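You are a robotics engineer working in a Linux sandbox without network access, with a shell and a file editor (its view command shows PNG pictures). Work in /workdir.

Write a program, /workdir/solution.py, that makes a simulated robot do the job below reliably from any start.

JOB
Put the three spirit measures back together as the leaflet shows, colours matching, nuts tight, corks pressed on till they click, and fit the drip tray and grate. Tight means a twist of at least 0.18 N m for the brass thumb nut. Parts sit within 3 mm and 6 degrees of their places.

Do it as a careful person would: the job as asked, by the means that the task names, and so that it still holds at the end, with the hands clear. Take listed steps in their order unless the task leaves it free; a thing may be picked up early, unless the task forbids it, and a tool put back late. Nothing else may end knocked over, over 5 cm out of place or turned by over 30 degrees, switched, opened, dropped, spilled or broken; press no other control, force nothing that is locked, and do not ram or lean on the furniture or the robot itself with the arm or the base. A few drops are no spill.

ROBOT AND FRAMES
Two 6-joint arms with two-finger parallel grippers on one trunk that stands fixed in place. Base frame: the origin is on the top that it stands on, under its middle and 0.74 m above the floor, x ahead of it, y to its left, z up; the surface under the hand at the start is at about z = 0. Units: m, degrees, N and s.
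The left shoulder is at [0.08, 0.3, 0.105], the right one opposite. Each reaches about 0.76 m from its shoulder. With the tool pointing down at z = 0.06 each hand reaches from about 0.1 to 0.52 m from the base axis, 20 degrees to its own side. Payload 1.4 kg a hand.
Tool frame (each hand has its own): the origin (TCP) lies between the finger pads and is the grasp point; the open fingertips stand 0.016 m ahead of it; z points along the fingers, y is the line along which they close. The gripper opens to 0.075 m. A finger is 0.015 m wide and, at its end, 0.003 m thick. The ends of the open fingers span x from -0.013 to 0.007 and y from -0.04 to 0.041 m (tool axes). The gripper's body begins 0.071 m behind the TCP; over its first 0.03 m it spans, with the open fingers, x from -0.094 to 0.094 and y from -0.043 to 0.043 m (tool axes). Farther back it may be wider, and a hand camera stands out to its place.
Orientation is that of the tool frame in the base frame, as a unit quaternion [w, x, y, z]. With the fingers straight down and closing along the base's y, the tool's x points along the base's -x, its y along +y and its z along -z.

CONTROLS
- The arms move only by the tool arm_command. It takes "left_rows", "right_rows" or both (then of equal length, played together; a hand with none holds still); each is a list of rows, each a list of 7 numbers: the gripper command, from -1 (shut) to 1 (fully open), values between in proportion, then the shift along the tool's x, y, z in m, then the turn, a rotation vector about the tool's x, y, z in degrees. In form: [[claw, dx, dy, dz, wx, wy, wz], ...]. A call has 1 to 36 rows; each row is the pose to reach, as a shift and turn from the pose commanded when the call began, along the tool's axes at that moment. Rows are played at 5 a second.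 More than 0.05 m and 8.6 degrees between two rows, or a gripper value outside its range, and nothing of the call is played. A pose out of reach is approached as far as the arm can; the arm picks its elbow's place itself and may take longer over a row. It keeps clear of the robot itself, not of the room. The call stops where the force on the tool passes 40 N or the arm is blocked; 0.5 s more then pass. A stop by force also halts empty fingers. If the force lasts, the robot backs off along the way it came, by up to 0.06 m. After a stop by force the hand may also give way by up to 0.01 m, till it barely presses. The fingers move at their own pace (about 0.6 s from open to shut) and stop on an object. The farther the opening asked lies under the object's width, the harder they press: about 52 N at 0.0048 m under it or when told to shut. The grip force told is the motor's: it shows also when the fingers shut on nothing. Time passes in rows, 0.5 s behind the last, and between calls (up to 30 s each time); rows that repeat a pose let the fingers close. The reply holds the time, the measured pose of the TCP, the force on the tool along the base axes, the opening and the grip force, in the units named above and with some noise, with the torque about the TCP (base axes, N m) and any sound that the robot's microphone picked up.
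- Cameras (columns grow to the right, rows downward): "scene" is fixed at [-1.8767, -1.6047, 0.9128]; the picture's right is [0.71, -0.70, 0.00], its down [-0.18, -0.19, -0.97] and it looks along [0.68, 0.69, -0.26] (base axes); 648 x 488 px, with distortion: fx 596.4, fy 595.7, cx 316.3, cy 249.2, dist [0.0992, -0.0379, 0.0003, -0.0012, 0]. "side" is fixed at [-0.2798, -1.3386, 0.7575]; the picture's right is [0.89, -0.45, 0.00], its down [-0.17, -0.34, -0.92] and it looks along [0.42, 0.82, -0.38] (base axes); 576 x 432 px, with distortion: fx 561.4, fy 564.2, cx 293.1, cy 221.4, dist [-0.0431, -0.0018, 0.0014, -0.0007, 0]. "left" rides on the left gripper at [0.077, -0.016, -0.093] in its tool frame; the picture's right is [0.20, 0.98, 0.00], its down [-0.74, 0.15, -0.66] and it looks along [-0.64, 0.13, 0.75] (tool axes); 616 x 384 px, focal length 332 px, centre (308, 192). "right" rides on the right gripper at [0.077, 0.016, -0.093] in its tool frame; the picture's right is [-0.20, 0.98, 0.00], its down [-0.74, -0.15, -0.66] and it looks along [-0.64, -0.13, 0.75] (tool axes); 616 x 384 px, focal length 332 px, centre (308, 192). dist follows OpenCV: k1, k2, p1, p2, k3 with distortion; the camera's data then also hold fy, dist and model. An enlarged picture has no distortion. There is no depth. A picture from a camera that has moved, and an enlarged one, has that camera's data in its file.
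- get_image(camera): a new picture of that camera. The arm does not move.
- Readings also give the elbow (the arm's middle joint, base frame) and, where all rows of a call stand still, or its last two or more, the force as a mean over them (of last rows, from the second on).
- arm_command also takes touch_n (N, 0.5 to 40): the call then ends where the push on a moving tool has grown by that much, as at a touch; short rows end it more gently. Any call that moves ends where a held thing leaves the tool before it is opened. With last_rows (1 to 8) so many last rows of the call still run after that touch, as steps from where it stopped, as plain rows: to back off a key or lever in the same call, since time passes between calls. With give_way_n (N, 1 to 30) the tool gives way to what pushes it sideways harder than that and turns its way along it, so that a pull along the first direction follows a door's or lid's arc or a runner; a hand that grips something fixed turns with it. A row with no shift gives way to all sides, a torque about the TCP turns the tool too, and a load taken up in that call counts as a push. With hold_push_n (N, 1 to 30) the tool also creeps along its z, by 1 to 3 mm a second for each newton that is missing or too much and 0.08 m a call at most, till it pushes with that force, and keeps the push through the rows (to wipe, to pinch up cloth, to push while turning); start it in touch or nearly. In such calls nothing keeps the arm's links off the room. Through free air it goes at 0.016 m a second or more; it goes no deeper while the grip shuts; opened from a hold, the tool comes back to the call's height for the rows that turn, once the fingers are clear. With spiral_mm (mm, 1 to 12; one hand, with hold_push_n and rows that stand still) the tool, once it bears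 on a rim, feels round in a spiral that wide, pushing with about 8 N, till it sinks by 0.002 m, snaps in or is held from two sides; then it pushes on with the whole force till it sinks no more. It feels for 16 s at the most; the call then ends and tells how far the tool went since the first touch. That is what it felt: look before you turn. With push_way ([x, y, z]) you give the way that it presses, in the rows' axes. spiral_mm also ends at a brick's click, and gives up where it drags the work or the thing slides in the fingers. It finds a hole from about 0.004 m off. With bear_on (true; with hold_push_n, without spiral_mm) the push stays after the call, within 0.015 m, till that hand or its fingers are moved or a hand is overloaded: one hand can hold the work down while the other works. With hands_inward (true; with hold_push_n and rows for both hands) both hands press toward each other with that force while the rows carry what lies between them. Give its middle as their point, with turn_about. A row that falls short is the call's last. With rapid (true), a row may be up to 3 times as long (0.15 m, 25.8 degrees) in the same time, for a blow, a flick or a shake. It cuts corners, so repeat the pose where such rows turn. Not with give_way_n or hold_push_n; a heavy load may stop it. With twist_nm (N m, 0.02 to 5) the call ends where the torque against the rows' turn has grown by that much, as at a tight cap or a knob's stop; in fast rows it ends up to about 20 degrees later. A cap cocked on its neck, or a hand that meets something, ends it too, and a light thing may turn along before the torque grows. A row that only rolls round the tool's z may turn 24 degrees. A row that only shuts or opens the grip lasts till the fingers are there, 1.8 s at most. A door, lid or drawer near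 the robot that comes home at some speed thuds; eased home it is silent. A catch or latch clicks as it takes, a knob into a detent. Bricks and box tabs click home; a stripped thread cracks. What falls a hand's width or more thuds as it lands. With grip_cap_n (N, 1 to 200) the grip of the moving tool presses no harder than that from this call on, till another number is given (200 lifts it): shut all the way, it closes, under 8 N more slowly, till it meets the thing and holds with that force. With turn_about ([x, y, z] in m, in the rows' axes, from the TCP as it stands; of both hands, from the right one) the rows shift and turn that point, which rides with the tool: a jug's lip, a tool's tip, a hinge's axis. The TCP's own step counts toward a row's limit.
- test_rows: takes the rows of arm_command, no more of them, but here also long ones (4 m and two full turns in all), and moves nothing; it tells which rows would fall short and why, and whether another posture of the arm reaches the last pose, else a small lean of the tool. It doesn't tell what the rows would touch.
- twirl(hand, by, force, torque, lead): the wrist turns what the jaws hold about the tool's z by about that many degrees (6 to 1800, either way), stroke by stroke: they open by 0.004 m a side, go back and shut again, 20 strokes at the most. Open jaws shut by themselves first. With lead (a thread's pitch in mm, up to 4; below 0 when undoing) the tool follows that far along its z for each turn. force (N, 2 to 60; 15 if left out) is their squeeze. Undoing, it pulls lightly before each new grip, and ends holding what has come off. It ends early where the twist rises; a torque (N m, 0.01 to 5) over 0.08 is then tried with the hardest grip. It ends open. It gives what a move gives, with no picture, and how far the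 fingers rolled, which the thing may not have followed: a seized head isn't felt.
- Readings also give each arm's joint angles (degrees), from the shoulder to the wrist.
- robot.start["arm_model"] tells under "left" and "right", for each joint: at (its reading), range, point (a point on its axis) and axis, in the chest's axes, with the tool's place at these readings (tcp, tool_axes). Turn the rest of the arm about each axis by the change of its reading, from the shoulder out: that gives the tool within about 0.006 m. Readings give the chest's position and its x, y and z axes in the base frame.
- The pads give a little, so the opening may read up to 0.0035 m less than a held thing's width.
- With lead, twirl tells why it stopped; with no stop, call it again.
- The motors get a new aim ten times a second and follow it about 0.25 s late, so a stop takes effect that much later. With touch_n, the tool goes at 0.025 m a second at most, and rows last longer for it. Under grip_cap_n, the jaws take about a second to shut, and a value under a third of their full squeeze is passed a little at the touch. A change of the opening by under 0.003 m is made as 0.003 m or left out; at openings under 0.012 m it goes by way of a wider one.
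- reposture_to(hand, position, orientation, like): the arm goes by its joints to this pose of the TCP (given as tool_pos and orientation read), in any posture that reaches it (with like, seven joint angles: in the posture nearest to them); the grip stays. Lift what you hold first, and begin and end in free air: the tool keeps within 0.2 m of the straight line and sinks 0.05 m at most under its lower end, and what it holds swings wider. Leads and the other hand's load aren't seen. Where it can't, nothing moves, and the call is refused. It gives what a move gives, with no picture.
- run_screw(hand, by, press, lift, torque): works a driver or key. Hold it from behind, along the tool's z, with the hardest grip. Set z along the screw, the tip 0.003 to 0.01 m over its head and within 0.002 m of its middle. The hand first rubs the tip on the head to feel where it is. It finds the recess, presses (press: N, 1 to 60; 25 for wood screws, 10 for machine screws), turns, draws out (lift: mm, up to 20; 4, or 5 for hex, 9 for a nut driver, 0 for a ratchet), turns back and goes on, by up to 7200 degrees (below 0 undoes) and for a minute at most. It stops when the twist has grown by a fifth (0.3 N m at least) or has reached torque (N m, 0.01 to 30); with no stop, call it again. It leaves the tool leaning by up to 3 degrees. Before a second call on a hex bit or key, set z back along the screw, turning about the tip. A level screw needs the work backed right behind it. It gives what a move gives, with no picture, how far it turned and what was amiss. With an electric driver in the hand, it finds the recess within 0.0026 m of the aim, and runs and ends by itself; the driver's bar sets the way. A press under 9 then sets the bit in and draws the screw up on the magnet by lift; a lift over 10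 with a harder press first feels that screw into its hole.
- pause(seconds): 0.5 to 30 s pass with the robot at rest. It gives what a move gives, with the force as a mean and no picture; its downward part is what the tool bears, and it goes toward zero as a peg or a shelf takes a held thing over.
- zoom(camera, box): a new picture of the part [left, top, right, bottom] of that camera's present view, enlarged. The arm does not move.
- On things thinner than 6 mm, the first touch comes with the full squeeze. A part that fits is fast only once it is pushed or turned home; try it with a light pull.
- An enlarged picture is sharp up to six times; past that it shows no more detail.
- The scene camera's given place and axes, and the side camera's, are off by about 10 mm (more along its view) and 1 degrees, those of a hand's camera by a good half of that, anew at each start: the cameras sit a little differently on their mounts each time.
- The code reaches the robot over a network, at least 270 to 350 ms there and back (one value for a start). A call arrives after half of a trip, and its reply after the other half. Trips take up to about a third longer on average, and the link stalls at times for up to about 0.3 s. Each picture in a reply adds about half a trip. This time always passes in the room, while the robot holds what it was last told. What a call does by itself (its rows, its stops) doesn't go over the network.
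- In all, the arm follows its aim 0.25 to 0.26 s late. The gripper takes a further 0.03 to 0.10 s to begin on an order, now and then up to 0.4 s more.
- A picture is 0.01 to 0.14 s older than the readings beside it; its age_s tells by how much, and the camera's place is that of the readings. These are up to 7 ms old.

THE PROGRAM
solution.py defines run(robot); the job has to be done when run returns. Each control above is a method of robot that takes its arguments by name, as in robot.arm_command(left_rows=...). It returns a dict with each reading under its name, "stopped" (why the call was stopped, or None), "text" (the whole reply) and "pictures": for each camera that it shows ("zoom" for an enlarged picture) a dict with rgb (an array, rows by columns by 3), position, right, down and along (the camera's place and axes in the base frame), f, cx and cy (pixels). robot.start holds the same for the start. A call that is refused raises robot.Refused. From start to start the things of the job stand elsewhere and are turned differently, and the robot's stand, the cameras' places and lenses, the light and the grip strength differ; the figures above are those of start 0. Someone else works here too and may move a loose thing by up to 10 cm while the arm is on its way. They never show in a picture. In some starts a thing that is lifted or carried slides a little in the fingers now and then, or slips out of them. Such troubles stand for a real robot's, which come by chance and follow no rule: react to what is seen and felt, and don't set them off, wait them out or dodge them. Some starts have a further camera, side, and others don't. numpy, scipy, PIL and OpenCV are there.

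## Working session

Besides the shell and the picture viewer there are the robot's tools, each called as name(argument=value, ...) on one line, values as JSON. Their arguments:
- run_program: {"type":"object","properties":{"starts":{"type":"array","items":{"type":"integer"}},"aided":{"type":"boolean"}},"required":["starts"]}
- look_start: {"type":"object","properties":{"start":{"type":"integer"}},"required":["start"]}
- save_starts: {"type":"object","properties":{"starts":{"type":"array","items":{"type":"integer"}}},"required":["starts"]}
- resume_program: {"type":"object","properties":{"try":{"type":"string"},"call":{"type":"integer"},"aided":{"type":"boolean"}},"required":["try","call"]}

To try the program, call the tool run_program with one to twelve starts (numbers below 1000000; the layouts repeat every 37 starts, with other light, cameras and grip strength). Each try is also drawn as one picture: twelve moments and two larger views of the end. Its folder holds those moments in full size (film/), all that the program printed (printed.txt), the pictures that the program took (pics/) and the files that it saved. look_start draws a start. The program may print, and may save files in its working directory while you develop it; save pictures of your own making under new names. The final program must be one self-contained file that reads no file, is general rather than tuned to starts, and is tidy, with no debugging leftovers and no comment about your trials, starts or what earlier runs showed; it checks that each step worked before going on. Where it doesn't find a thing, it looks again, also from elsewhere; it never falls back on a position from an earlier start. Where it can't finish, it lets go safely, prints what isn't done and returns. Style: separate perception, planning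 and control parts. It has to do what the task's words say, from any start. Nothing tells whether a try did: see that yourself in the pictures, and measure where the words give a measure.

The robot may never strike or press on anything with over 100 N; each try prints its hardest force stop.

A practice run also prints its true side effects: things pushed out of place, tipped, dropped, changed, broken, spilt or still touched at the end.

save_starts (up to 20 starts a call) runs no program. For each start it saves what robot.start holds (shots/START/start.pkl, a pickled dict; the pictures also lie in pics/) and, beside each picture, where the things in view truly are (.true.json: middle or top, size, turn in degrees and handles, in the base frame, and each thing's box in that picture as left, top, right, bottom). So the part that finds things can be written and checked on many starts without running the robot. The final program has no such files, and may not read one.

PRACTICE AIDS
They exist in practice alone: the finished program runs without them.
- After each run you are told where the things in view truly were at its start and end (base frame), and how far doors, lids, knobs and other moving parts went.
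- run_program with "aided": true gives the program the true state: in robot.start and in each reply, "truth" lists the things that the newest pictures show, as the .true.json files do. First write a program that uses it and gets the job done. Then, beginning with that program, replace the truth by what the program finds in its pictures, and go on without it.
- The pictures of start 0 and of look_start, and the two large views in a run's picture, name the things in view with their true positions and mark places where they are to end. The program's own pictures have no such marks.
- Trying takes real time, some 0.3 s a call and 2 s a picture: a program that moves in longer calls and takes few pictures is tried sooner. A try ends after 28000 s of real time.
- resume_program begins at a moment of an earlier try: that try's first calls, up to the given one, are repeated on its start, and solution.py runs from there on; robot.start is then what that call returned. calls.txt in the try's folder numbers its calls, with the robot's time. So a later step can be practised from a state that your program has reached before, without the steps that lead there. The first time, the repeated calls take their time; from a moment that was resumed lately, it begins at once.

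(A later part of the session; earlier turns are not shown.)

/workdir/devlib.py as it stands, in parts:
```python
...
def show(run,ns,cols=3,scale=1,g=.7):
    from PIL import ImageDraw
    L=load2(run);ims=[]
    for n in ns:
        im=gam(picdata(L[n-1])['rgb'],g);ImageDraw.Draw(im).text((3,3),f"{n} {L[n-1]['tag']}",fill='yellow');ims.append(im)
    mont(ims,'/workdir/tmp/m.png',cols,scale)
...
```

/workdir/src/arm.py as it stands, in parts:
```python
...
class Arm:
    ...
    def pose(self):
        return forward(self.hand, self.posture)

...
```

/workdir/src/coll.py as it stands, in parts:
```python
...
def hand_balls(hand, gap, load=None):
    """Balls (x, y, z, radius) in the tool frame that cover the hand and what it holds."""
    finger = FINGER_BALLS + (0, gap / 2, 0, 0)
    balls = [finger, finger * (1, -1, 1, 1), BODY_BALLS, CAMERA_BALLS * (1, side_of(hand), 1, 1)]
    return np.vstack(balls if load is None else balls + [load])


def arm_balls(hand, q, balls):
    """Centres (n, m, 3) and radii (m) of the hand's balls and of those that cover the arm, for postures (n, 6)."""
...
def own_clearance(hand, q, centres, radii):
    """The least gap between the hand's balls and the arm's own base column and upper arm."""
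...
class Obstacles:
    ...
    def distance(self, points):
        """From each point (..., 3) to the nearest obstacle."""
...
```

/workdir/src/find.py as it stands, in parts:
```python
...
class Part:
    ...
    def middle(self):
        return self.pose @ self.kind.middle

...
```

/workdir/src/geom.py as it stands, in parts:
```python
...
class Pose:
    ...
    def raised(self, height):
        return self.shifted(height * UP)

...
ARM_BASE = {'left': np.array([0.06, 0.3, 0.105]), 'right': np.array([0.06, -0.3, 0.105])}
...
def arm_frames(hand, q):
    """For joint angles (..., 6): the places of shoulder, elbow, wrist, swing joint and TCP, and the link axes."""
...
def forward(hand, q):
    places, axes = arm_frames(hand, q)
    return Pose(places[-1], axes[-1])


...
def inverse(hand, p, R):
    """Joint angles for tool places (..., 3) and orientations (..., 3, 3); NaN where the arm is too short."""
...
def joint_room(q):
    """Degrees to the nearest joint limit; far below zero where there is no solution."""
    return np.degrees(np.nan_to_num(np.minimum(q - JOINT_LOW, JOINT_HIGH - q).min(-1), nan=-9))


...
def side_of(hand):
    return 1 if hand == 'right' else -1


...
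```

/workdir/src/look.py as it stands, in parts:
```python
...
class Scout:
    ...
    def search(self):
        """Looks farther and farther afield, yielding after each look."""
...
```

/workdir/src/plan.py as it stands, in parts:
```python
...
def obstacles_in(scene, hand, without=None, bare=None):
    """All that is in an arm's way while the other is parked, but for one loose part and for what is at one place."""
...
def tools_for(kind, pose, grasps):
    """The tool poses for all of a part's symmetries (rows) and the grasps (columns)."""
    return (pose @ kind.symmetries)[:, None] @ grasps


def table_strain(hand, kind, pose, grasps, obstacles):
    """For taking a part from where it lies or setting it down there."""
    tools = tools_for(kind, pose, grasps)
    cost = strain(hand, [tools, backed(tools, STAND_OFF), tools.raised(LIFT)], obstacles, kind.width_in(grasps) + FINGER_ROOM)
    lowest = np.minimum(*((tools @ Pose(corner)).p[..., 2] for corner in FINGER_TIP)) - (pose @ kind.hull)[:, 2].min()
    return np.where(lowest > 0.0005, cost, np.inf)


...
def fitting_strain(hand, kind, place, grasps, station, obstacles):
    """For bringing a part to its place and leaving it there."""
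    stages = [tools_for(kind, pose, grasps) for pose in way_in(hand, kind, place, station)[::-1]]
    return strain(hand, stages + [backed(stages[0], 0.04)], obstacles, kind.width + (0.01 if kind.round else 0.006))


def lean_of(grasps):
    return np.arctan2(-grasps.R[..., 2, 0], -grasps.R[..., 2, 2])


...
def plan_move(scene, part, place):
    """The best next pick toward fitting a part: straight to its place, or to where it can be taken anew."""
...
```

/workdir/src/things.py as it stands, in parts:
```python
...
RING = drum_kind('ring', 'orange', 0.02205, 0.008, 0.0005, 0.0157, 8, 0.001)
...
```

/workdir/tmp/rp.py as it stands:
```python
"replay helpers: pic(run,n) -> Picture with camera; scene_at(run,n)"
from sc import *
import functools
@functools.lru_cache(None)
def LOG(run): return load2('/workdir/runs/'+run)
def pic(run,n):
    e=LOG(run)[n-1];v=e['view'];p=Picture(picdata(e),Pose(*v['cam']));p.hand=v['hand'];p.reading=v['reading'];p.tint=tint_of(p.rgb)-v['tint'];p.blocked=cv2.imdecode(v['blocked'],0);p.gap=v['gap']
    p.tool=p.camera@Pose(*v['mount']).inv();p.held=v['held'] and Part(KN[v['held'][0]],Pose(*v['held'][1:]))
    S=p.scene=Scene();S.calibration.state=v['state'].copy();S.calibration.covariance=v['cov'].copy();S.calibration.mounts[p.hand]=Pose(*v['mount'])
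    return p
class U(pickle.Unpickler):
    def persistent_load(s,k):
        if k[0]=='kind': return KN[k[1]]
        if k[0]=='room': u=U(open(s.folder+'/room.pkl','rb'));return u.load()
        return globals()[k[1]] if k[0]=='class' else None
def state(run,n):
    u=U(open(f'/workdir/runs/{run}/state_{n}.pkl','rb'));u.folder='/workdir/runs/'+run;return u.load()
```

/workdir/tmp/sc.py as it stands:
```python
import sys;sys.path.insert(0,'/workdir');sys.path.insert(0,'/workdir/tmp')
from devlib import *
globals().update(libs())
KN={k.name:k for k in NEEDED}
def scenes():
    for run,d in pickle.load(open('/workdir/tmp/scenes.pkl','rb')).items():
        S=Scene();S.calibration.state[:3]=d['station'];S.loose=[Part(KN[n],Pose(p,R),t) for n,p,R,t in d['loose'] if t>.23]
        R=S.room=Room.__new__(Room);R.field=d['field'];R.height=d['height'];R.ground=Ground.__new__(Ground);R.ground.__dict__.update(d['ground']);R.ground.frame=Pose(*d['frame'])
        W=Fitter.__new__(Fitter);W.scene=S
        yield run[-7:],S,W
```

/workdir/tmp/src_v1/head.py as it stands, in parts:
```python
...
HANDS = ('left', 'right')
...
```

run_program(starts=[0], aided=true)

```text
start 0: the program ran to its end; ended at 139 s after 347 calls; force stops 0; side effects: none; picture: runs/026_start0/film.png
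truly, at the start (base frame, m): orange seal ring middle [0.464, -0.259, 0.004], turned 13.0 degrees; blue float middle [0.318, 0.267, 0.009], turned 101.0 degrees; red-banded sight tube middle [0.137, -0.072, 0.028], turned 174.0 degrees; red measure head middle [0.365, -0.374, 0.01], turned -139.0 degrees; orange seal ring middle [0.479, -0.179, 0.004], turned 2.0 degrees; blue float middle [0.245, 0.231, 0.009], turned 172.0 degrees; green-banded sight tube middle [0.517, -0.114, 0.035], turned 93.0 degrees; green measure head middle [0.166, -0.251, 0.01], turned -82.0 degrees; orange seal ring middle [0.247, 0.303, 0.004], turned 6.0 degrees; blue float middle [0.435, 0.158, 0.009], turned 101.0 degrees; yellow-banded sight tube middle [0.312, 0.049, 0.045], turned 178.0 degrees; yellow measure head middle [0.18, -0.139, 0.01], turned -108.0 degrees; black drip tray middle [0.569, 0.113, 0.009], turned 59.0 degrees; steel drip grate middle [0.473, -0.464, 0.013], turned -106.0 degrees; brass thumb nut middle [0.159, -0.384, 0.006], turned -69.0 degrees; bottle cork middle [0.365, 0.036, 0.012], turned 90.0 degrees
truly, at the end (base frame, m): orange seal ring middle [0.464, -0.259, 0.004], turned 13.0 degrees; blue float middle [0.318, 0.267, 0.009], turned 101.0 degrees; red-banded sight tube middle [0.137, -0.072, 0.028], turned 174.0 degrees; red measure head middle [0.365, -0.374, 0.01], turned -139.0 degrees; orange seal ring middle [0.479, -0.179, 0.004], turned 2.0 degrees; blue float middle [0.245, 0.231, 0.009], turned 172.0 degrees; green-banded sight tube middle [0.517, -0.114, 0.035], turned 93.0 degrees; green measure head middle [0.166, -0.251, 0.01], turned -82.0 degrees; orange seal ring middle [0.247, 0.303, 0.004], turned 6.0 degrees; blue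 float middle [0.435, 0.158, 0.009], turned 101.0 degrees; yellow-banded sight tube middle [0.312, 0.049, 0.045], turned 178.0 degrees; yellow measure head middle [0.18, -0.139, 0.01], turned -108.0 degrees; black drip tray middle [0.569, 0.113, 0.009], turned 59.0 degrees; steel drip grate middle [0.473, -0.464, 0.013], turned -106.0 degrees; brass thumb nut middle [0.159, -0.384, 0.006], turned -69.0 degrees; bottle cork middle [0.365, 0.036, 0.012], turned 90.0 degrees
right hand would fall short: row 4, 5, 6, 7, 8, 9, 10, 11, 12, 13, 14, 15, 16, 17, 18, 19, 20, 21, 22, 23, 24, 25, 26, 27, 28, 29, 30, 31, 32, 33, 34, 35, 36 (row 4: the arm would meet the robot's body; short by 0.003 m and 1.0 degrees; no clear posture reaches the last pose from here) right hand would fall short: row 5, 6, 7, 8, 9, 10, 11, 12, 13, 14, 15, 16, 17, 18, 19, 20, 21, 22, 23, 24, 25, 26, 27, 28, 29, 30, 31, 32, 33, 34, 35, 36 (row 5: the arm would meet the robot's body; short by 0.009 m and 4.0 degrees; no clear posture reaches the last pose from here)
```

```bash
cd /workdir/tmp; cat > q4.py <<'E'
from rp import *
import re
O=pickle.load(open('/workdir/runs/026_start0/out.pkl','rb'));X=[];Y=[]
for qs,t in O:
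    m=re.search(r'\(row (\d+): ([^;]*)',t)
    n=int(m.group(1))-1 if m else 36
    if m and 'meet' not in m.group(2): print(t[-150:]);X+=list(qs[:n]);Y+=[0]*n;continue
    X+=list(qs[:n+1]);Y+=[0]*n+[1]*(n<36)
X=np.array(X);Y=np.array(Y);b=hand_balls('right',.06)
c,r=arm_balls('right',X,b);own=own_clearance('right',X,c[:,:len(b)],b[:,3])
print(len(X),Y.sum());print('fail own pct',np.percentile(own[Y==1],[0,10,50,90,100]));print('ok own pct',np.percentile(own[Y==0],[0,1,10,50]))
for i in np.flatnonzero(Y)[::8]: print(np.degrees(X[i]).round(),own[i].round(3),forward('right',X[i]).p.round(3))
pickle.dump((X,Y),open('selfc.pkl','wb'))
E
python3 q4.py
```

```text
5716 318
fail own pct [-0.0245 -0.0181 -0.0044  0.0133  0.043 ]
ok own pct [-0.0223 -0.0144 -0.0034  0.0157]
[-40. -41.  44.  60.   6.  -5.] -0.006 [ 0.194 -0.395  0.117]
[-40. -29.  51.  68. -18.  31.] 0.001 [ 0.12  -0.388  0.06 ]
[-40. -44.  45.  60.  -2.  -6.] -0.01 [ 0.177 -0.411  0.123]
[-40. -36.  51.  70.  13.  26.] 0.007 [ 0.17  -0.319  0.079]
[-40. -37.  43.  62.  -2.  -4.] -0.007 [ 0.176 -0.408  0.111]
[-40. -44.  45.  62.   5.   1.] -0.008 [ 0.186 -0.387  0.118]
[-40. -37.  44.  60.  -9.  -6.] -0.007 [ 0.167 -0.43   0.11 ]
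[-40. -42.  44.  62.  -0.  -3.] -0.008 [ 0.179 -0.402  0.12 ]
[-40. -43.  45.  60.  -5.  -0.] -0.009 [ 0.173 -0.414  0.118]
[-40. -42.  44.  63.   6.  -8.] -0.011 [ 0.186 -0.389  0.118]
[-40. -38.  43.  61.   3.  -6.] -0.007 [ 0.188 -0.4    0.112]
[-40. -36.  44.  61.   9.  -9.] -0.008 [ 0.197 -0.389  0.106]
[-40. -34.  50.  69.  -8. -45.] 0.013 [ 0.113 -0.415  0.079]
[-40. -39.  44.  62.  -5. -13.] -0.009 [ 0.165 -0.418  0.11 ]
[-40. -14.  50.  65. -16.  31.] 0.01 [ 0.127 -0.388  0.037]
[-40. -42.  45.  63.  -1.   3.] -0.01 [ 0.174 -0.396  0.109]
[-40. -42.  44.  60.  -0.  -5.] -0.008 [ 0.182 -0.408  0.119]
[-40. -37.  43.  63.  -2.  -7.] -0.008 [ 0.174 -0.41   0.11 ]
[-40. -35.  44.  62.   8. -17.] -0.008 [ 0.19  -0.393  0.102]
[-40. -44.  44.  63.  -0. -12.] -0.012 [ 0.171 -0.405  0.123]
[-40. -30.  50.  66.  -4.  13.] -0.012 [ 0.145 -0.374  0.064]
[-40. -38.  46.  77.  15.  39.] 0.009 [ 0.176 -0.305  0.108]
[-40. -38.  45.  80.   5.   8.] -0.01 [ 0.133 -0.333  0.103]
[-40. -35.  45.  79. -14. -30.] 0.005 [ 0.086 -0.402  0.107]
[-40. -27.  46.  69.  11.  -1.] -0.018 [ 0.168 -0.349  0.078]
[-40. -25.  43.  72.  -3. -10.] -0.02 [ 0.139 -0.389  0.087]
[-40. -33.  52.  73.  -9.  35.] 0.001 [ 0.121 -0.354  0.062]
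[-40. -19.  44.  78.  -2.  47.] 0.01 [ 0.153 -0.344  0.077]
[-40. -23.  55.  76. -30.  52.] 0.004 [ 0.07  -0.376  0.053]
[-40.  -0.  52.  80.  31.  56.] 0.004 [ 0.187 -0.254  0.083]
[-40. -26.  62.  57. -41. -44.] 0.024 [ 0.049 -0.463  0.068]
[-40. -31.  43.  71. -16.  -1.] -0.02 [ 0.123 -0.415  0.102]
[-40. -26.  46.  75.   4.  36.] 0.008 [ 0.158 -0.332  0.08 ]
[-40. -24.  53.  67.   3.  18.] -0.001 [ 0.142 -0.339  0.044]
[-40. -41.  45.  75. -11.  12.] -0.018 [ 0.12  -0.379  0.104]
[-40. -28.  46.  79.  18.   7.] -0.001 [ 0.155 -0.305  0.097]
[-40. -31.  45.  69.   0. -17.] -0.018 [ 0.148 -0.389  0.089]
[-40. -20.  46.  76.  -8.  49.] 0.011 [ 0.142 -0.357  0.067]
[-40. -19.  50.  75.  27.  34.] 0.01 [ 0.184 -0.277  0.086]
[-40. -32.  42.  74.   6.  -5.] -0.02 [ 0.153 -0.36   0.101]
```

```bash
cd /workdir/tmp; cat > q5.py <<'E'
from rp import *
from scipy.optimize import least_squares
X,Y=pickle.load(open('selfc.pkl','rb'));I=np.flatnonzero(Y);B=(X[I]+X[I-1])/2
def dist(q,p):
    places,axes=arm_frames('right',q);t=np.linspace(0,1,25)[:,None]
    pts=places[-1][:,None]+(p[:3]+(p[3:6]-p[:3])*t)@axes[-1].swapaxes(1,2)
    loc=np.einsum('nij,nki->nkj',axes[1],pts-places[0][:,None])
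    a=np.array([p[6],0,p[7]]);b=np.array([p[8],0,p[9]]);d=b-a;s=(((loc-a)@d)/(d@d)).clip(0,1)
    D=np.linalg.norm(loc-a-s[...,None]*d,axis=-1);return D.min(1),D.argmin(1),s[np.arange(len(q)),D.argmin(1)]
p0=np.array([-.044,0,-.166,0,0,0,0,0,0,.264])
print(np.percentile(dist(B,p0)[0],[0,10,50,90,100]))
for p0 in (p0,np.array([0,0,-.12,0,0,0,0,0,0,.264]),np.array([-.044,0,-.166,-.044,0,-.05,0,0,0,.264])):
    r=least_squares(lambda p:np.r_[dist(B,p)[0]-p[10],.02*(p[:10]-p0)],np.r_[p0,.1],loss='soft_l1',f_scale=.002);p=r.x
    d=dist(B,p);print(p.round(3),np.percentile(d[0]-p[10],[0,10,50,90,100]),np.percentile(d[1],[0,50,100]),np.percentile(d[2],[0,50,100]))
for q in ([90,-24,59,63,-27,-80],[80,-6,50,69,-20,-50],[100,-24,51,77,-27,-69],[-27,-32,61,61,-25,94]): print(dist(np.radians([q]),p)[0]-p[10])
E
python3 q5.py
```

```text
[0.0558 0.0846 0.1089 0.1418 0.1481]
[-0.044  0.    -0.239 -0.076  0.002 -0.011 -0.153  0.358 -0.151  0.361  0.432] [-0.0044 -0.0006 -0.      0.0008  0.0053] [0. 0. 3.] [0. 1. 1.]
[-0.044  0.    -0.239 -0.079  0.004 -0.011 -0.323  0.168 -0.151  0.361  0.432] [-0.0043 -0.0006 -0.      0.0008  0.0053] [0. 0. 2.] [0.8757 1.     1.    ]
[-0.061 -0.002 -0.182 -0.013  0.004 -0.153  0.075 -0.054  0.253  0.158  0.002] [-0.0021 -0.0015 -0.0002  0.0029  0.0108] [ 0. 10. 22.] [0.2801 0.5519 0.6979]
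[-0.0003]
[-0.0012]
[0.0058]
[0.0005]
```

```bash
cd /workdir/tmp; cat > q6.py <<'E'
from rp import *
from scipy.optimize import least_squares
X,Y=pickle.load(open('selfc.pkl','rb'));I=np.flatnonzero(Y);B=(X[I]+X[I-1])/2
places,axes=arm_frames('right',B);res=[]
for x in np.arange(-.1,.021,.01):
  for z in np.arange(-.2,.02,.01):
    pts=places[-1]+axes[-1]@np.array([x,0,z]);loc=np.einsum('nij,ni->nj',axes[1],pts-places[0])
    for name,d in (('seg',np.linalg.norm(loc-np.c_[0*loc[:,:2],loc[:,2].clip(0,.264)],axis=1)),('sh',np.linalg.norm(loc,axis=1)),('base',np.linalg.norm(pts-ARM_BASE['right'],axis=1))):
        res.append((d.std().round(4),name,x.round(2),z.round(2),np.percentile(d,[0,10,50,90,100]),np.percentile(loc[:,2],[0,50,100])))
res.sort(key=lambda r:r[0])
for r in res[:8]: print(*r)
E
python3 q6.py
```

```text
0.0111 seg -0.0 -0.2 [0.1178 0.145  0.1638 0.1685 0.1837] [0.0344 0.1084 0.1386]
0.0114 seg 0.01 -0.2 [0.1106 0.1387 0.1557 0.1633 0.1846] [0.0307 0.1112 0.1433]
0.0116 seg -0.0 -0.19 [0.113  0.1401 0.16   0.1652 0.1782] [0.0277 0.0991 0.1298]
0.0117 seg -0.01 -0.2 [0.1251 0.1505 0.1712 0.1769 0.1832] [0.0381 0.1053 0.1339]
0.0117 seg 0.01 -0.19 [0.1059 0.1338 0.1519 0.1588 0.1797] [0.0239 0.102  0.1345]
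0.0121 seg -0.0 -0.18 [0.1082 0.1349 0.1555 0.1624 0.1752] [0.0209 0.0898 0.1211]
0.0121 seg 0.01 -0.18 [0.1012 0.1287 0.148  0.1542 0.1771] [0.0172 0.0927 0.1257]
0.0122 seg -0.01 -0.19 [0.1202 0.1453 0.1664 0.1741 0.1776] [0.0314 0.0959 0.1252]
```

```bash
cd /workdir/tmp; cat > q6.py <<'E'
from rp import *
from scipy.optimize import least_squares
X,Y=pickle.load(open('selfc.pkl','rb'));I=np.flatnonzero(Y);B=(X[I]+X[I-1])/2
def prep(B):
    places,axes=arm_frames('right',B);return np.einsum('nij,ni->nj',axes[1],places[-1]-places[0]),axes[1].swapaxes(1,2)@axes[-1]
P,R=prep(B)
def dist(p,P=P,R=R):
    t=np.linspace(0,1,12)[:,None];pts=np.array([p[0],0,p[1]])+np.array([p[2]-p[0],0,p[3]-p[1]])*t
    loc=P[:,None]+pts@R.swapaxes(1,2);loc=loc-np.array([p[5],0,0]);loc[...,2]-=loc[...,2].clip(p[6],.264)
    return np.linalg.norm(loc,axis=-1).min(1)-p[4]
rng=np.random.default_rng(0);out=[]
for k in range(40):
    p0=np.r_[rng.uniform(-.08,.02),rng.uniform(-.2,0),rng.uniform(-.08,.02),rng.uniform(-.2,0),.1,0,0]
    r=least_squares(lambda p:np.r_[dist(p),.3*p[5],.05*p[6]],p0,loss='soft_l1',f_scale=.002,bounds=([-.12,-.25,-.12,-.25,0,-.05,-.1],[.1,.03,.1,.03,.25,.05,.2]));out.append((r.cost,r.x))
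out.sort(key=lambda o:o[0])
for c,p in out[:12:2]: print(round(c*1e4,2),p.round(3),np.percentile(dist(p),[0,10,50,90,100]))
p=out[0][1]
print(dist(p,*prep(np.radians([[90,-24,59,63,-27,-80],[80,-6,50,69,-20,-50],[100,-24,51,77,-27,-69],[-27,-32,61,61,-25,94]]))))
d=dist(p)
for i in np.argsort(-d)[:8]: print(np.degrees(B[i]).round(),d[i].round(4))
E
python3 q6.py
```

```text
5.22 [-0.048 -0.144 -0.039 -0.237  0.174  0.05   0.2  ] [-0.0062 -0.0029  0.0003  0.0018  0.0089]
5.22 [-0.039 -0.237 -0.049 -0.132  0.174  0.05   0.2  ] [-0.0062 -0.0029  0.0003  0.0018  0.0089]
5.22 [-0.039 -0.237 -0.049 -0.134  0.174  0.05   0.2  ] [-0.0062 -0.0029  0.0003  0.0018  0.0089]
5.22 [-0.048 -0.149 -0.039 -0.237  0.174  0.05   0.2  ] [-0.0062 -0.0029  0.0003  0.0018  0.0089]
5.22 [-0.049 -0.13  -0.039 -0.237  0.174  0.05   0.2  ] [-0.0062 -0.0029  0.0003  0.0018  0.0089]
5.22 [-0.049 -0.129 -0.039 -0.237  0.174  0.05   0.2  ] [-0.0062 -0.0029  0.0003  0.0018  0.009 ]
[ 0.0007 -0.0006 -0.0007  0.0038]
[-40.  -2.  52.  66. -43.  68.] 0.0089
[-40. -41.  65.  57. -42. -79.] 0.0081
[-40. -26.  57.  65.  37. -77.] 0.0065
[-40.  -4.  56.  60. -42. -57.] 0.0061
[-40. -38.  44.  65.  29. -31.] 0.0056
[-40. -26.  62.  57. -40. -44.] 0.0051
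[-40. -24.  61.  64. -41. -65.] 0.0042
[-40.  -0.  55.  74.  45.  82.] 0.0038
```

```bash
cd /workdir/tmp; cat > q6.py <<'E'
from rp import *
from scipy.optimize import least_squares
X,Y=pickle.load(open('selfc.pkl','rb'));I=np.flatnonzero(Y);B=(X[I]+X[I-1])/2
D=np.degrees(B)
def feat(D): return np.c_[np.ones(len(D)),D[:,3],np.abs(D[:,5]),np.abs(D[:,4]),D[:,4]*D[:,5]/100,D[:,1]]
for cols in ([0,1,2],[0,1,2,3],[0,1,2,4],[0,1,2,3,4],[0,1,2,3,4,5]):
    F=feat(D)[:,cols];w=np.linalg.lstsq(F,D[:,2],rcond=None)[0];print(cols,w.round(3),np.percentile(D[:,2]-F@w,[0,5,50,95,100]))
o=np.argsort(np.abs(D[:,5]))
for i in o[-60::3]: print(D[i].round())
E
python3 q6.py
```

```text
[0, 1, 2] [60.146 -0.249  0.168] [-7.5258 -4.0849 -0.8397  6.5556 12.3073]
[0, 1, 2, 3] [61.497 -0.282  0.132  0.153] [-7.8522 -3.9793 -0.6533  5.8092 12.328 ]
[0, 1, 2, 4] [59.719 -0.241  0.162  0.101] [-7.1797 -3.8063 -0.845   6.4363 12.0107]
[0, 1, 2, 3, 4] [61.07  -0.273  0.131  0.138  0.07 ] [-6.8903 -3.8152 -0.6235  5.9079 12.268 ]
[0, 1, 2, 3, 4, 5] [63.411 -0.288  0.124  0.129  0.067  0.037] [-7.0345 -3.8439 -0.6527  6.0301 12.3982]
[-40. -24.  49.  70. -18. -48.]
[-40.  12.  54.  78.  39.  49.]
[-40.  15.  56.  62.  17. -50.]
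[-40.  -5.  50.  68. -30. -51.]
[-40. -20.  51.  67.   3.  52.]
[-40.  -8.  48.  67.  -3. -55.]
[-40.  -3.  43.  76. -19.  56.]
[-40. -29.  52.  71.  23. -60.]
[-40. -43.  55.  65. -27.  61.]
[-40. -15.  55.  61. -24. -62.]
[-40. -41.  55.  71.  29. -63.]
[-40. -24.  50.  69.   8. -64.]
[-40. -28.  53.  73.  22.  65.]
[-40.  -2.  52.  66. -43.  68.]
[-40. -21.  47.  80.  -6. -69.]
[-40. -17.  55.  71.  33.  75.]
[-40. -21.  55.  70.  30.  76.]
[-40. -26.  57.  65.  37. -77.]
[-40.   2.  53.  60. -19. -80.]
[-40.   8.  56.  64.  25.  89.]
```

```bash
cd /workdir/tmp; cat > q6.py <<'E'
from rp import *
def fold(q,h='right'):
    places,axes=arm_frames(h,q);return np.linalg.norm(places[-1]+axes[-1]@(-.046,0,-.15)-places[0]-axes[1]@(.05,0,.2),axis=-1)
X,Y=pickle.load(open('selfc.pkl','rb'));I=np.flatnonzero(Y);print(np.percentile(fold((X[I]+X[I-1])/2),[0,10,50,90,100]),np.percentile(fold(X[Y==0]),[0,1,10]))
for run in ('023_start40','023_start41','023_start37','023_start46','023_start39','023_start42','023_start38','023_start44'):
    ok=[];bad=[]
    for e in LOG(run):
        o=e.get('out',{})
        if e['name']!='arm_command': continue
        h='left' if 'left_rows' in e['args'] else 'right'
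        yaw,sh,_,el,pi,sw,ro=np.radians(o[h+'_joint angles']);k=side_of(h);q=np.array([k*yaw,sh,el-np.pi/2,pi,k*(np.pi/2-sw),k*ro])
        (bad if 'out of reach' in o['text'] else ok).append((fold(q).round(3),np.degrees(q).round().tolist()))
    print(run,sorted(ok)[:2],np.percentile([o[0] for o in ok],[2,10]),[b[0] for b in bad][:3])
E
python3 q6.py | sed 's/np.float64//g'
```

```text
[0.1819 0.1869 0.2012 0.2109 0.217 ] [0.1821 0.185  0.1907]
023_start40 [((0.181), [34.0, -26.0, 34.0, 82.0, 4.0, -69.0]), ((0.181), [34.0, -26.0, 34.0, 82.0, 4.0, -69.0])] [0.1811 0.182 ] [(0.207), (0.206), (0.207)]
023_start41 [((0.175), [96.0, 5.0, 42.0, 84.0, -28.0, -62.0]), ((0.175), [96.0, 5.0, 42.0, 84.0, -28.0, -62.0])] [0.175 0.175] [(0.198), (0.197), (0.197)]
023_start37 [((0.183), [-49.0, -30.0, 53.0, 77.0, 73.0, 99.0]), ((0.184), [-49.0, -30.0, 53.0, 77.0, 73.0, 100.0])] [0.197 0.213] []
023_start46 [((0.178), [10.0, -12.0, 36.0, 84.0, 41.0, 31.0]), ((0.178), [11.0, -11.0, 36.0, 84.0, 41.0, 31.0])] [0.199 0.208] []
023_start39 [((0.181), [22.0, -37.0, 36.0, 82.0, 24.0, 32.0]), ((0.182), [21.0, -36.0, 35.0, 82.0, 23.0, 30.0])] [0.2   0.209] []
023_start42 [((0.18), [-15.0, -29.0, 37.0, 83.0, -28.0, -29.0]), ((0.18), [-15.0, -29.0, 37.0, 83.0, -28.0, -29.0])] [0.1922 0.21  ] []
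023_start38 [((0.182), [25.0, -12.0, 27.0, 83.0, 16.0, 111.0]), ((0.182), [25.0, -12.0, 27.0, 83.0, 16.0, 111.0])] [0.199 0.213] []
023_start44 [((0.186), [6.0, -19.0, 27.0, 80.0, -3.0, -91.0]), ((0.187), [6.0, -19.0, 27.0, 80.0, -3.0, -91.0])] [0.1883 0.195 ] []
```

```bash
cd /workdir/tmp; cat > q6.py <<'E'
from rp import *
X,Y=pickle.load(open('selfc.pkl','rb'));I=np.flatnonzero(Y);B=(X[I]+X[I-1])/2
D=np.degrees(B)
for lo,hi in ((0,10),(10,25),(25,60)):
    print('swing',lo,hi)
    for a,b in ((55,62),(62,68),(68,74),(74,80),(80,90)):
        m=(np.abs(D[:,4])>=lo)&(np.abs(D[:,4])<hi)&(D[:,3]>=a)&(D[:,3]<b);d=D[m];d=d[np.argsort(np.abs(d[:,5]))];d=d[np.unique(np.linspace(0,len(d)-1,9).astype(int))] if len(d) else d
        print('  pitch',a,b,' '.join('r%d:%d(s%d)'%(abs(x[5]),x[2],x[1]) for x in d))
E
python3 q6.py
```

```text
swing 0 10
  pitch 55 62 r0:43(s-44) r1:44(s-40) r2:43(s-40) r4:43(s-42) r5:43(s-34) r7:43(s-34) r10:43(s-40) r15:43(s-35) r99:62(s-30)
  pitch 62 68 r0:44(s-36) r1:42(s-38) r4:42(s-42) r6:42(s-44) r10:43(s-43) r12:49(s-30) r19:54(s-24) r38:52(s-27) r62:54(s-23)
  pitch 68 74 r3:42(s-31) r9:42(s-26) r16:44(s-31) r18:43(s-24) r25:51(s-32) r28:49(s-27) r34:51(s-32) r43:49(s-34) r64:50(s-24)
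  pitch 74 80 r1:41(s-35) r2:42(s-34) r5:45(s-13) r9:41(s-36) r28:45(s-21) r30:48(s-28) r36:46(s-21) r44:46(s-42) r74:47(s-35)
  pitch 80 90 r1:41(s-18) r8:44(s-38) r40:42(s-23)
swing 10 25
  pitch 55 62 r11:58(s-33) r17:58(s-43) r20:58(s-9) r23:45(s-33) r32:53(s-10) r39:56(s-13) r49:52(s-20) r61:54(s-15) r100:56(s-3)
  pitch 62 68 r0:45(s-44) r12:44(s-32) r19:54(s-32) r27:52(s-28) r29:49(s-15) r34:52(s-41) r40:49(s-16) r50:53(s-39) r87:53(s13)
  pitch 68 74 r0:42(s-31) r3:44(s-39) r17:41(s-38) r23:50(s-29) r27:48(s-12) r35:48(s-30) r44:45(s-10) r53:47(s-19) r66:50(s-31)
  pitch 74 80 r3:41(s-28) r4:41(s-24) r9:43(s-41) r11:44(s-41) r18:41(s-6) r24:45(s-18) r33:51(s-23) r45:50(s-22) r62:49(s-16)
  pitch 80 90 
swing 25 60
  pitch 55 62 r30:59(s-27) r35:56(s18) r43:61(s-25) r57:56(s-3) r75:62(s-13) r76:64(s-13) r79:64(s-41)
  pitch 62 68 r7:57(s-3) r31:43(s-38) r49:54(s-21) r60:55(s-43) r65:61(s-24) r67:51(s-1) r73:59(s-34) r77:57(s-26) r89:56(s7)
  pitch 68 74 r50:50(s-5) r53:56(s-23) r62:54(s-40) r64:52(s-19) r75:54(s-16) r75:54(s-30) r76:55(s-21) r82:54(s0)
  pitch 74 80 r12:49(s-40) r16:49(s-8) r32:49(s-19) r49:53(s12) r50:54(s-23) r65:50(s-2) r68:54(s-38) r69:51(s0) r77:49(s-25)
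  pitch 80 90 r54:51(s-1)
```

```bash
cd /workdir/tmp; cat > q7.py <<'E'
from rp import *
W=state('023_start44',159);S=W.scene
part=min(S.loose,key=lambda p:np.linalg.norm(p.middle[:2]-(.063,.076)));print(part.kind.name,part.middle)
print([(p.kind.name,p.middle.round(2)) for p in S.loose if np.linalg.norm(p.middle-part.middle)<.15])
for hand in HANDS:
    ob=obstacles_in(S,hand,part);pose=part.pose.raised(-part.pose.p[2])
    c=table_strain(hand,RING,pose,RING.grasps,ob);print(hand,'take',np.sort(c.min(0))[:5],np.degrees(lean_of(RING.grasps))[np.argsort(c.min(0))[:5]])
    tools=tools_for(RING,pose,RING.grasps);q=inverse(hand,tools.p,tools.R);ok=joint_room(q)>0;print(ok.sum())
    b=hand_balls(hand,.06);cen,r=arm_balls(hand,q[ok],b);d=(ob.distance(cen)-r).min(1);print('best d',np.sort(d)[-5:],'room',(ob.room.distance(cen.reshape(-1,3)).reshape(cen.shape[:2])-r).min(1).max())
    f=fitting_strain(hand,RING,'yellow',RING.grasps,S.station,obstacles_in(S,hand,part,'yellow'));print('fit',np.degrees(lean_of(RING.grasps))[f.min(0)<12].round())
print(plan_move(S,part,'yellow'))
E
python3 q7.py; python3 -c "
from rp import *
show('/workdir/runs/023_start44',[161,162],2,1)"
```

```text
ring [0.0595 0.0798 0.0078]
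[('cork', array([0.07, 0.02, 0.01])), ('yellow tube', array([0.08, 0.11, 0.04])), ('yellow tube', array([ 0.02, -0.03,  0.05])), ('ring', array([0.06, 0.08, 0.01]))]
left take [inf inf inf inf inf] [-175. -170. -165. -160. -155.]
646
best d [-0.0019 -0.0018  0.0009  0.0014  0.0016] room 0.22482003927230834
fit [-60. -55. -50. -45. -30. -25. -20. -15.  50.  55.  60.  65.  70.  75.]
right take [inf inf inf inf inf] [-175. -170. -165. -160. -155.]
568
best d [-0.0075 -0.0066 -0.0059 -0.0058 -0.0035] room 0.23006638050079345
fit [-60. -55. -50. -45. -30. -25. -20. -15.  50.  55.  60.  65.  70.  75.]
NoneTraceback (most recent call last):
  File "<string>", line 3, in <module>
    show('/workdir/runs/023_start44',[161,162],2,1)
    ~~~~^^^^^^^^^^^^^^^^^^^^^^^^^^^^^^^^^^^^^^^^^^^
  File "/workdir/devlib.py", line 41, in show
    im=gam(picdata(L[n-1])['rgb'],g);ImageDraw.Draw(im).text((3,3),f"{n} {L[n-1]['tag']}",fill='yellow');ims.append(im)
           ~~~~~~~^^^^^^^^
  File "/workdir/devlib.py", line 25, in picdata
    p=dict(list(e['pics'].values())[0]); p['rgb']=np.array(Image.open(p['file']).convert('RGB')); return p
           ~~~~~~~~~~~~~~~~~~~~~~~~^^^
IndexError: list index out of range
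```

```bash
cd /workdir; awk '$1>=290 && $1<=345' runs/023_start46/notes.txt | cut -c1-170 | grep -v '^ *[0-9]*   station'; for s in 37 38 39 46; do echo $s; grep -c 'stirred' runs/023_start$s/notes.txt;  awk '/held/ {print}' runs/023_start$s/notes.txt | python3 -c "
import sys,re
for l in sys.stdin:
    m=re.findall(r'\[([^\]]*)\]',l);a=[abs(float(x)) for x in m[0].split()];b=[abs(float(x)) for x in m[1].split()]
    if max(a)>4 or max(b)>5: print(l.rstrip()[:130])"; done; cd tmp; python3 -c "
from rp import *
L=LOG('023_start46');print([e['n'] for e in L[290:330] if e.get('pics')])"
```

```text
 293 inspect red tube -> red tube [0.165 0.318 0.025] [0. 0. 1.] 0.76
 293 move red tube left cost 3.1 lean -40.0 None
 297 take red tube left [-2.3 -2.2 -2.7] 0.51
 305 gripped 0.0383 16.4 [ 0.557 -0.349  0.914]
 307   held red tube [-2.2  1.5 -3.5] [-0.5 -1.6 -0.7] 0.23 207 gap 0.0383
 307 TROUBLE the red tube does not show in the fingers
 311 laid [ 2.6 -0.7 -1. ]
 318 inspect red tube -> red tube [ 0.244 -0.04   0.027] [0. 0. 1.] 0.72
 318 move red tube left cost 0.61 lean 40.0 None
 321 take red tube left [ 0.3 -0.5  3.8] 0.79
 330 gripped 0.0374 16.0 [ 0.143 -0.125 -0.824]
 332   held red tube [-0.913  0.004 -0.178] [ 0.201 -0.187 -0.664] 0.81 235 gap 0.0374
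 332 bring 0.4
 334   held red tube [ 0.099  0.044 -0.177] [-0.042 -0.094  0.151] 0.85 234 gap 0.0374
 335   down 104.3 at 99.6 [-0.576  0.001] [ 2.5 -0.8  1.9]
 336   down 85.5 at 81.1 [0.569 0.231] [ 1.  -1.   1.4]
 338   held red tube [-0.078 -0.011  0.157] [ 0.011  0.098 -0.04 ] 0.82 234 gap 0.0374
 342 enter 25.5 [0.062 0.364 0.253]
 343   down 15.4 at 9.8 [-0.304 -0.829] [0.8 0.9 1.5]
 345   held red tube [-0.022  0.028 -0.089] [-0.025 -0.19   0.089] 0.83 232 gap 0.0374
37
12
 208   held ring [ 0.266 -0.467  0.99 ] [-0.7 -9.7 -2.7] 0.71 273 gap 0.0428
 875   held nut [-0.4 -6.1 -1.2] [ 0.1  2.2 -1.9] 0.7 149 gap 0.0242
38
1
39
17
  91   held ring [ 0.789  0.53  -0.738] [ -0.  -14.8   3.8] 0.67 256 gap 0.0424
 148   held ring [ 1.8 -3.8  3.1] [ 1.7 -5.9  4.5] 0.8 277 gap 0.0422
 186   held ring [4.1 0.5 2.5] [-0.127  0.145 -0.129] 0.84 295 gap 0.0431
1267   held tray [-10.5  -0.5   4.4] [ 0.158 -0.171  0.118] 0.47 86 gap 0.0023
1269   held tray [ 7.6  0.7 -3. ] [-0.019 -0.08   0.321] 0.57 111 gap 0.0023
46
10
  83   held ring [ 5.8 -2.1  3.8] [-0.  -1.9 -0.1] 0.82 290 gap 0.0434
 156   held ring [ 4.6 -2.2  5.5] [-0.7 -6.2 -2. ] 0.7 282 gap 0.0434
[292, 293, 297, 307, 317, 318, 321]
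```

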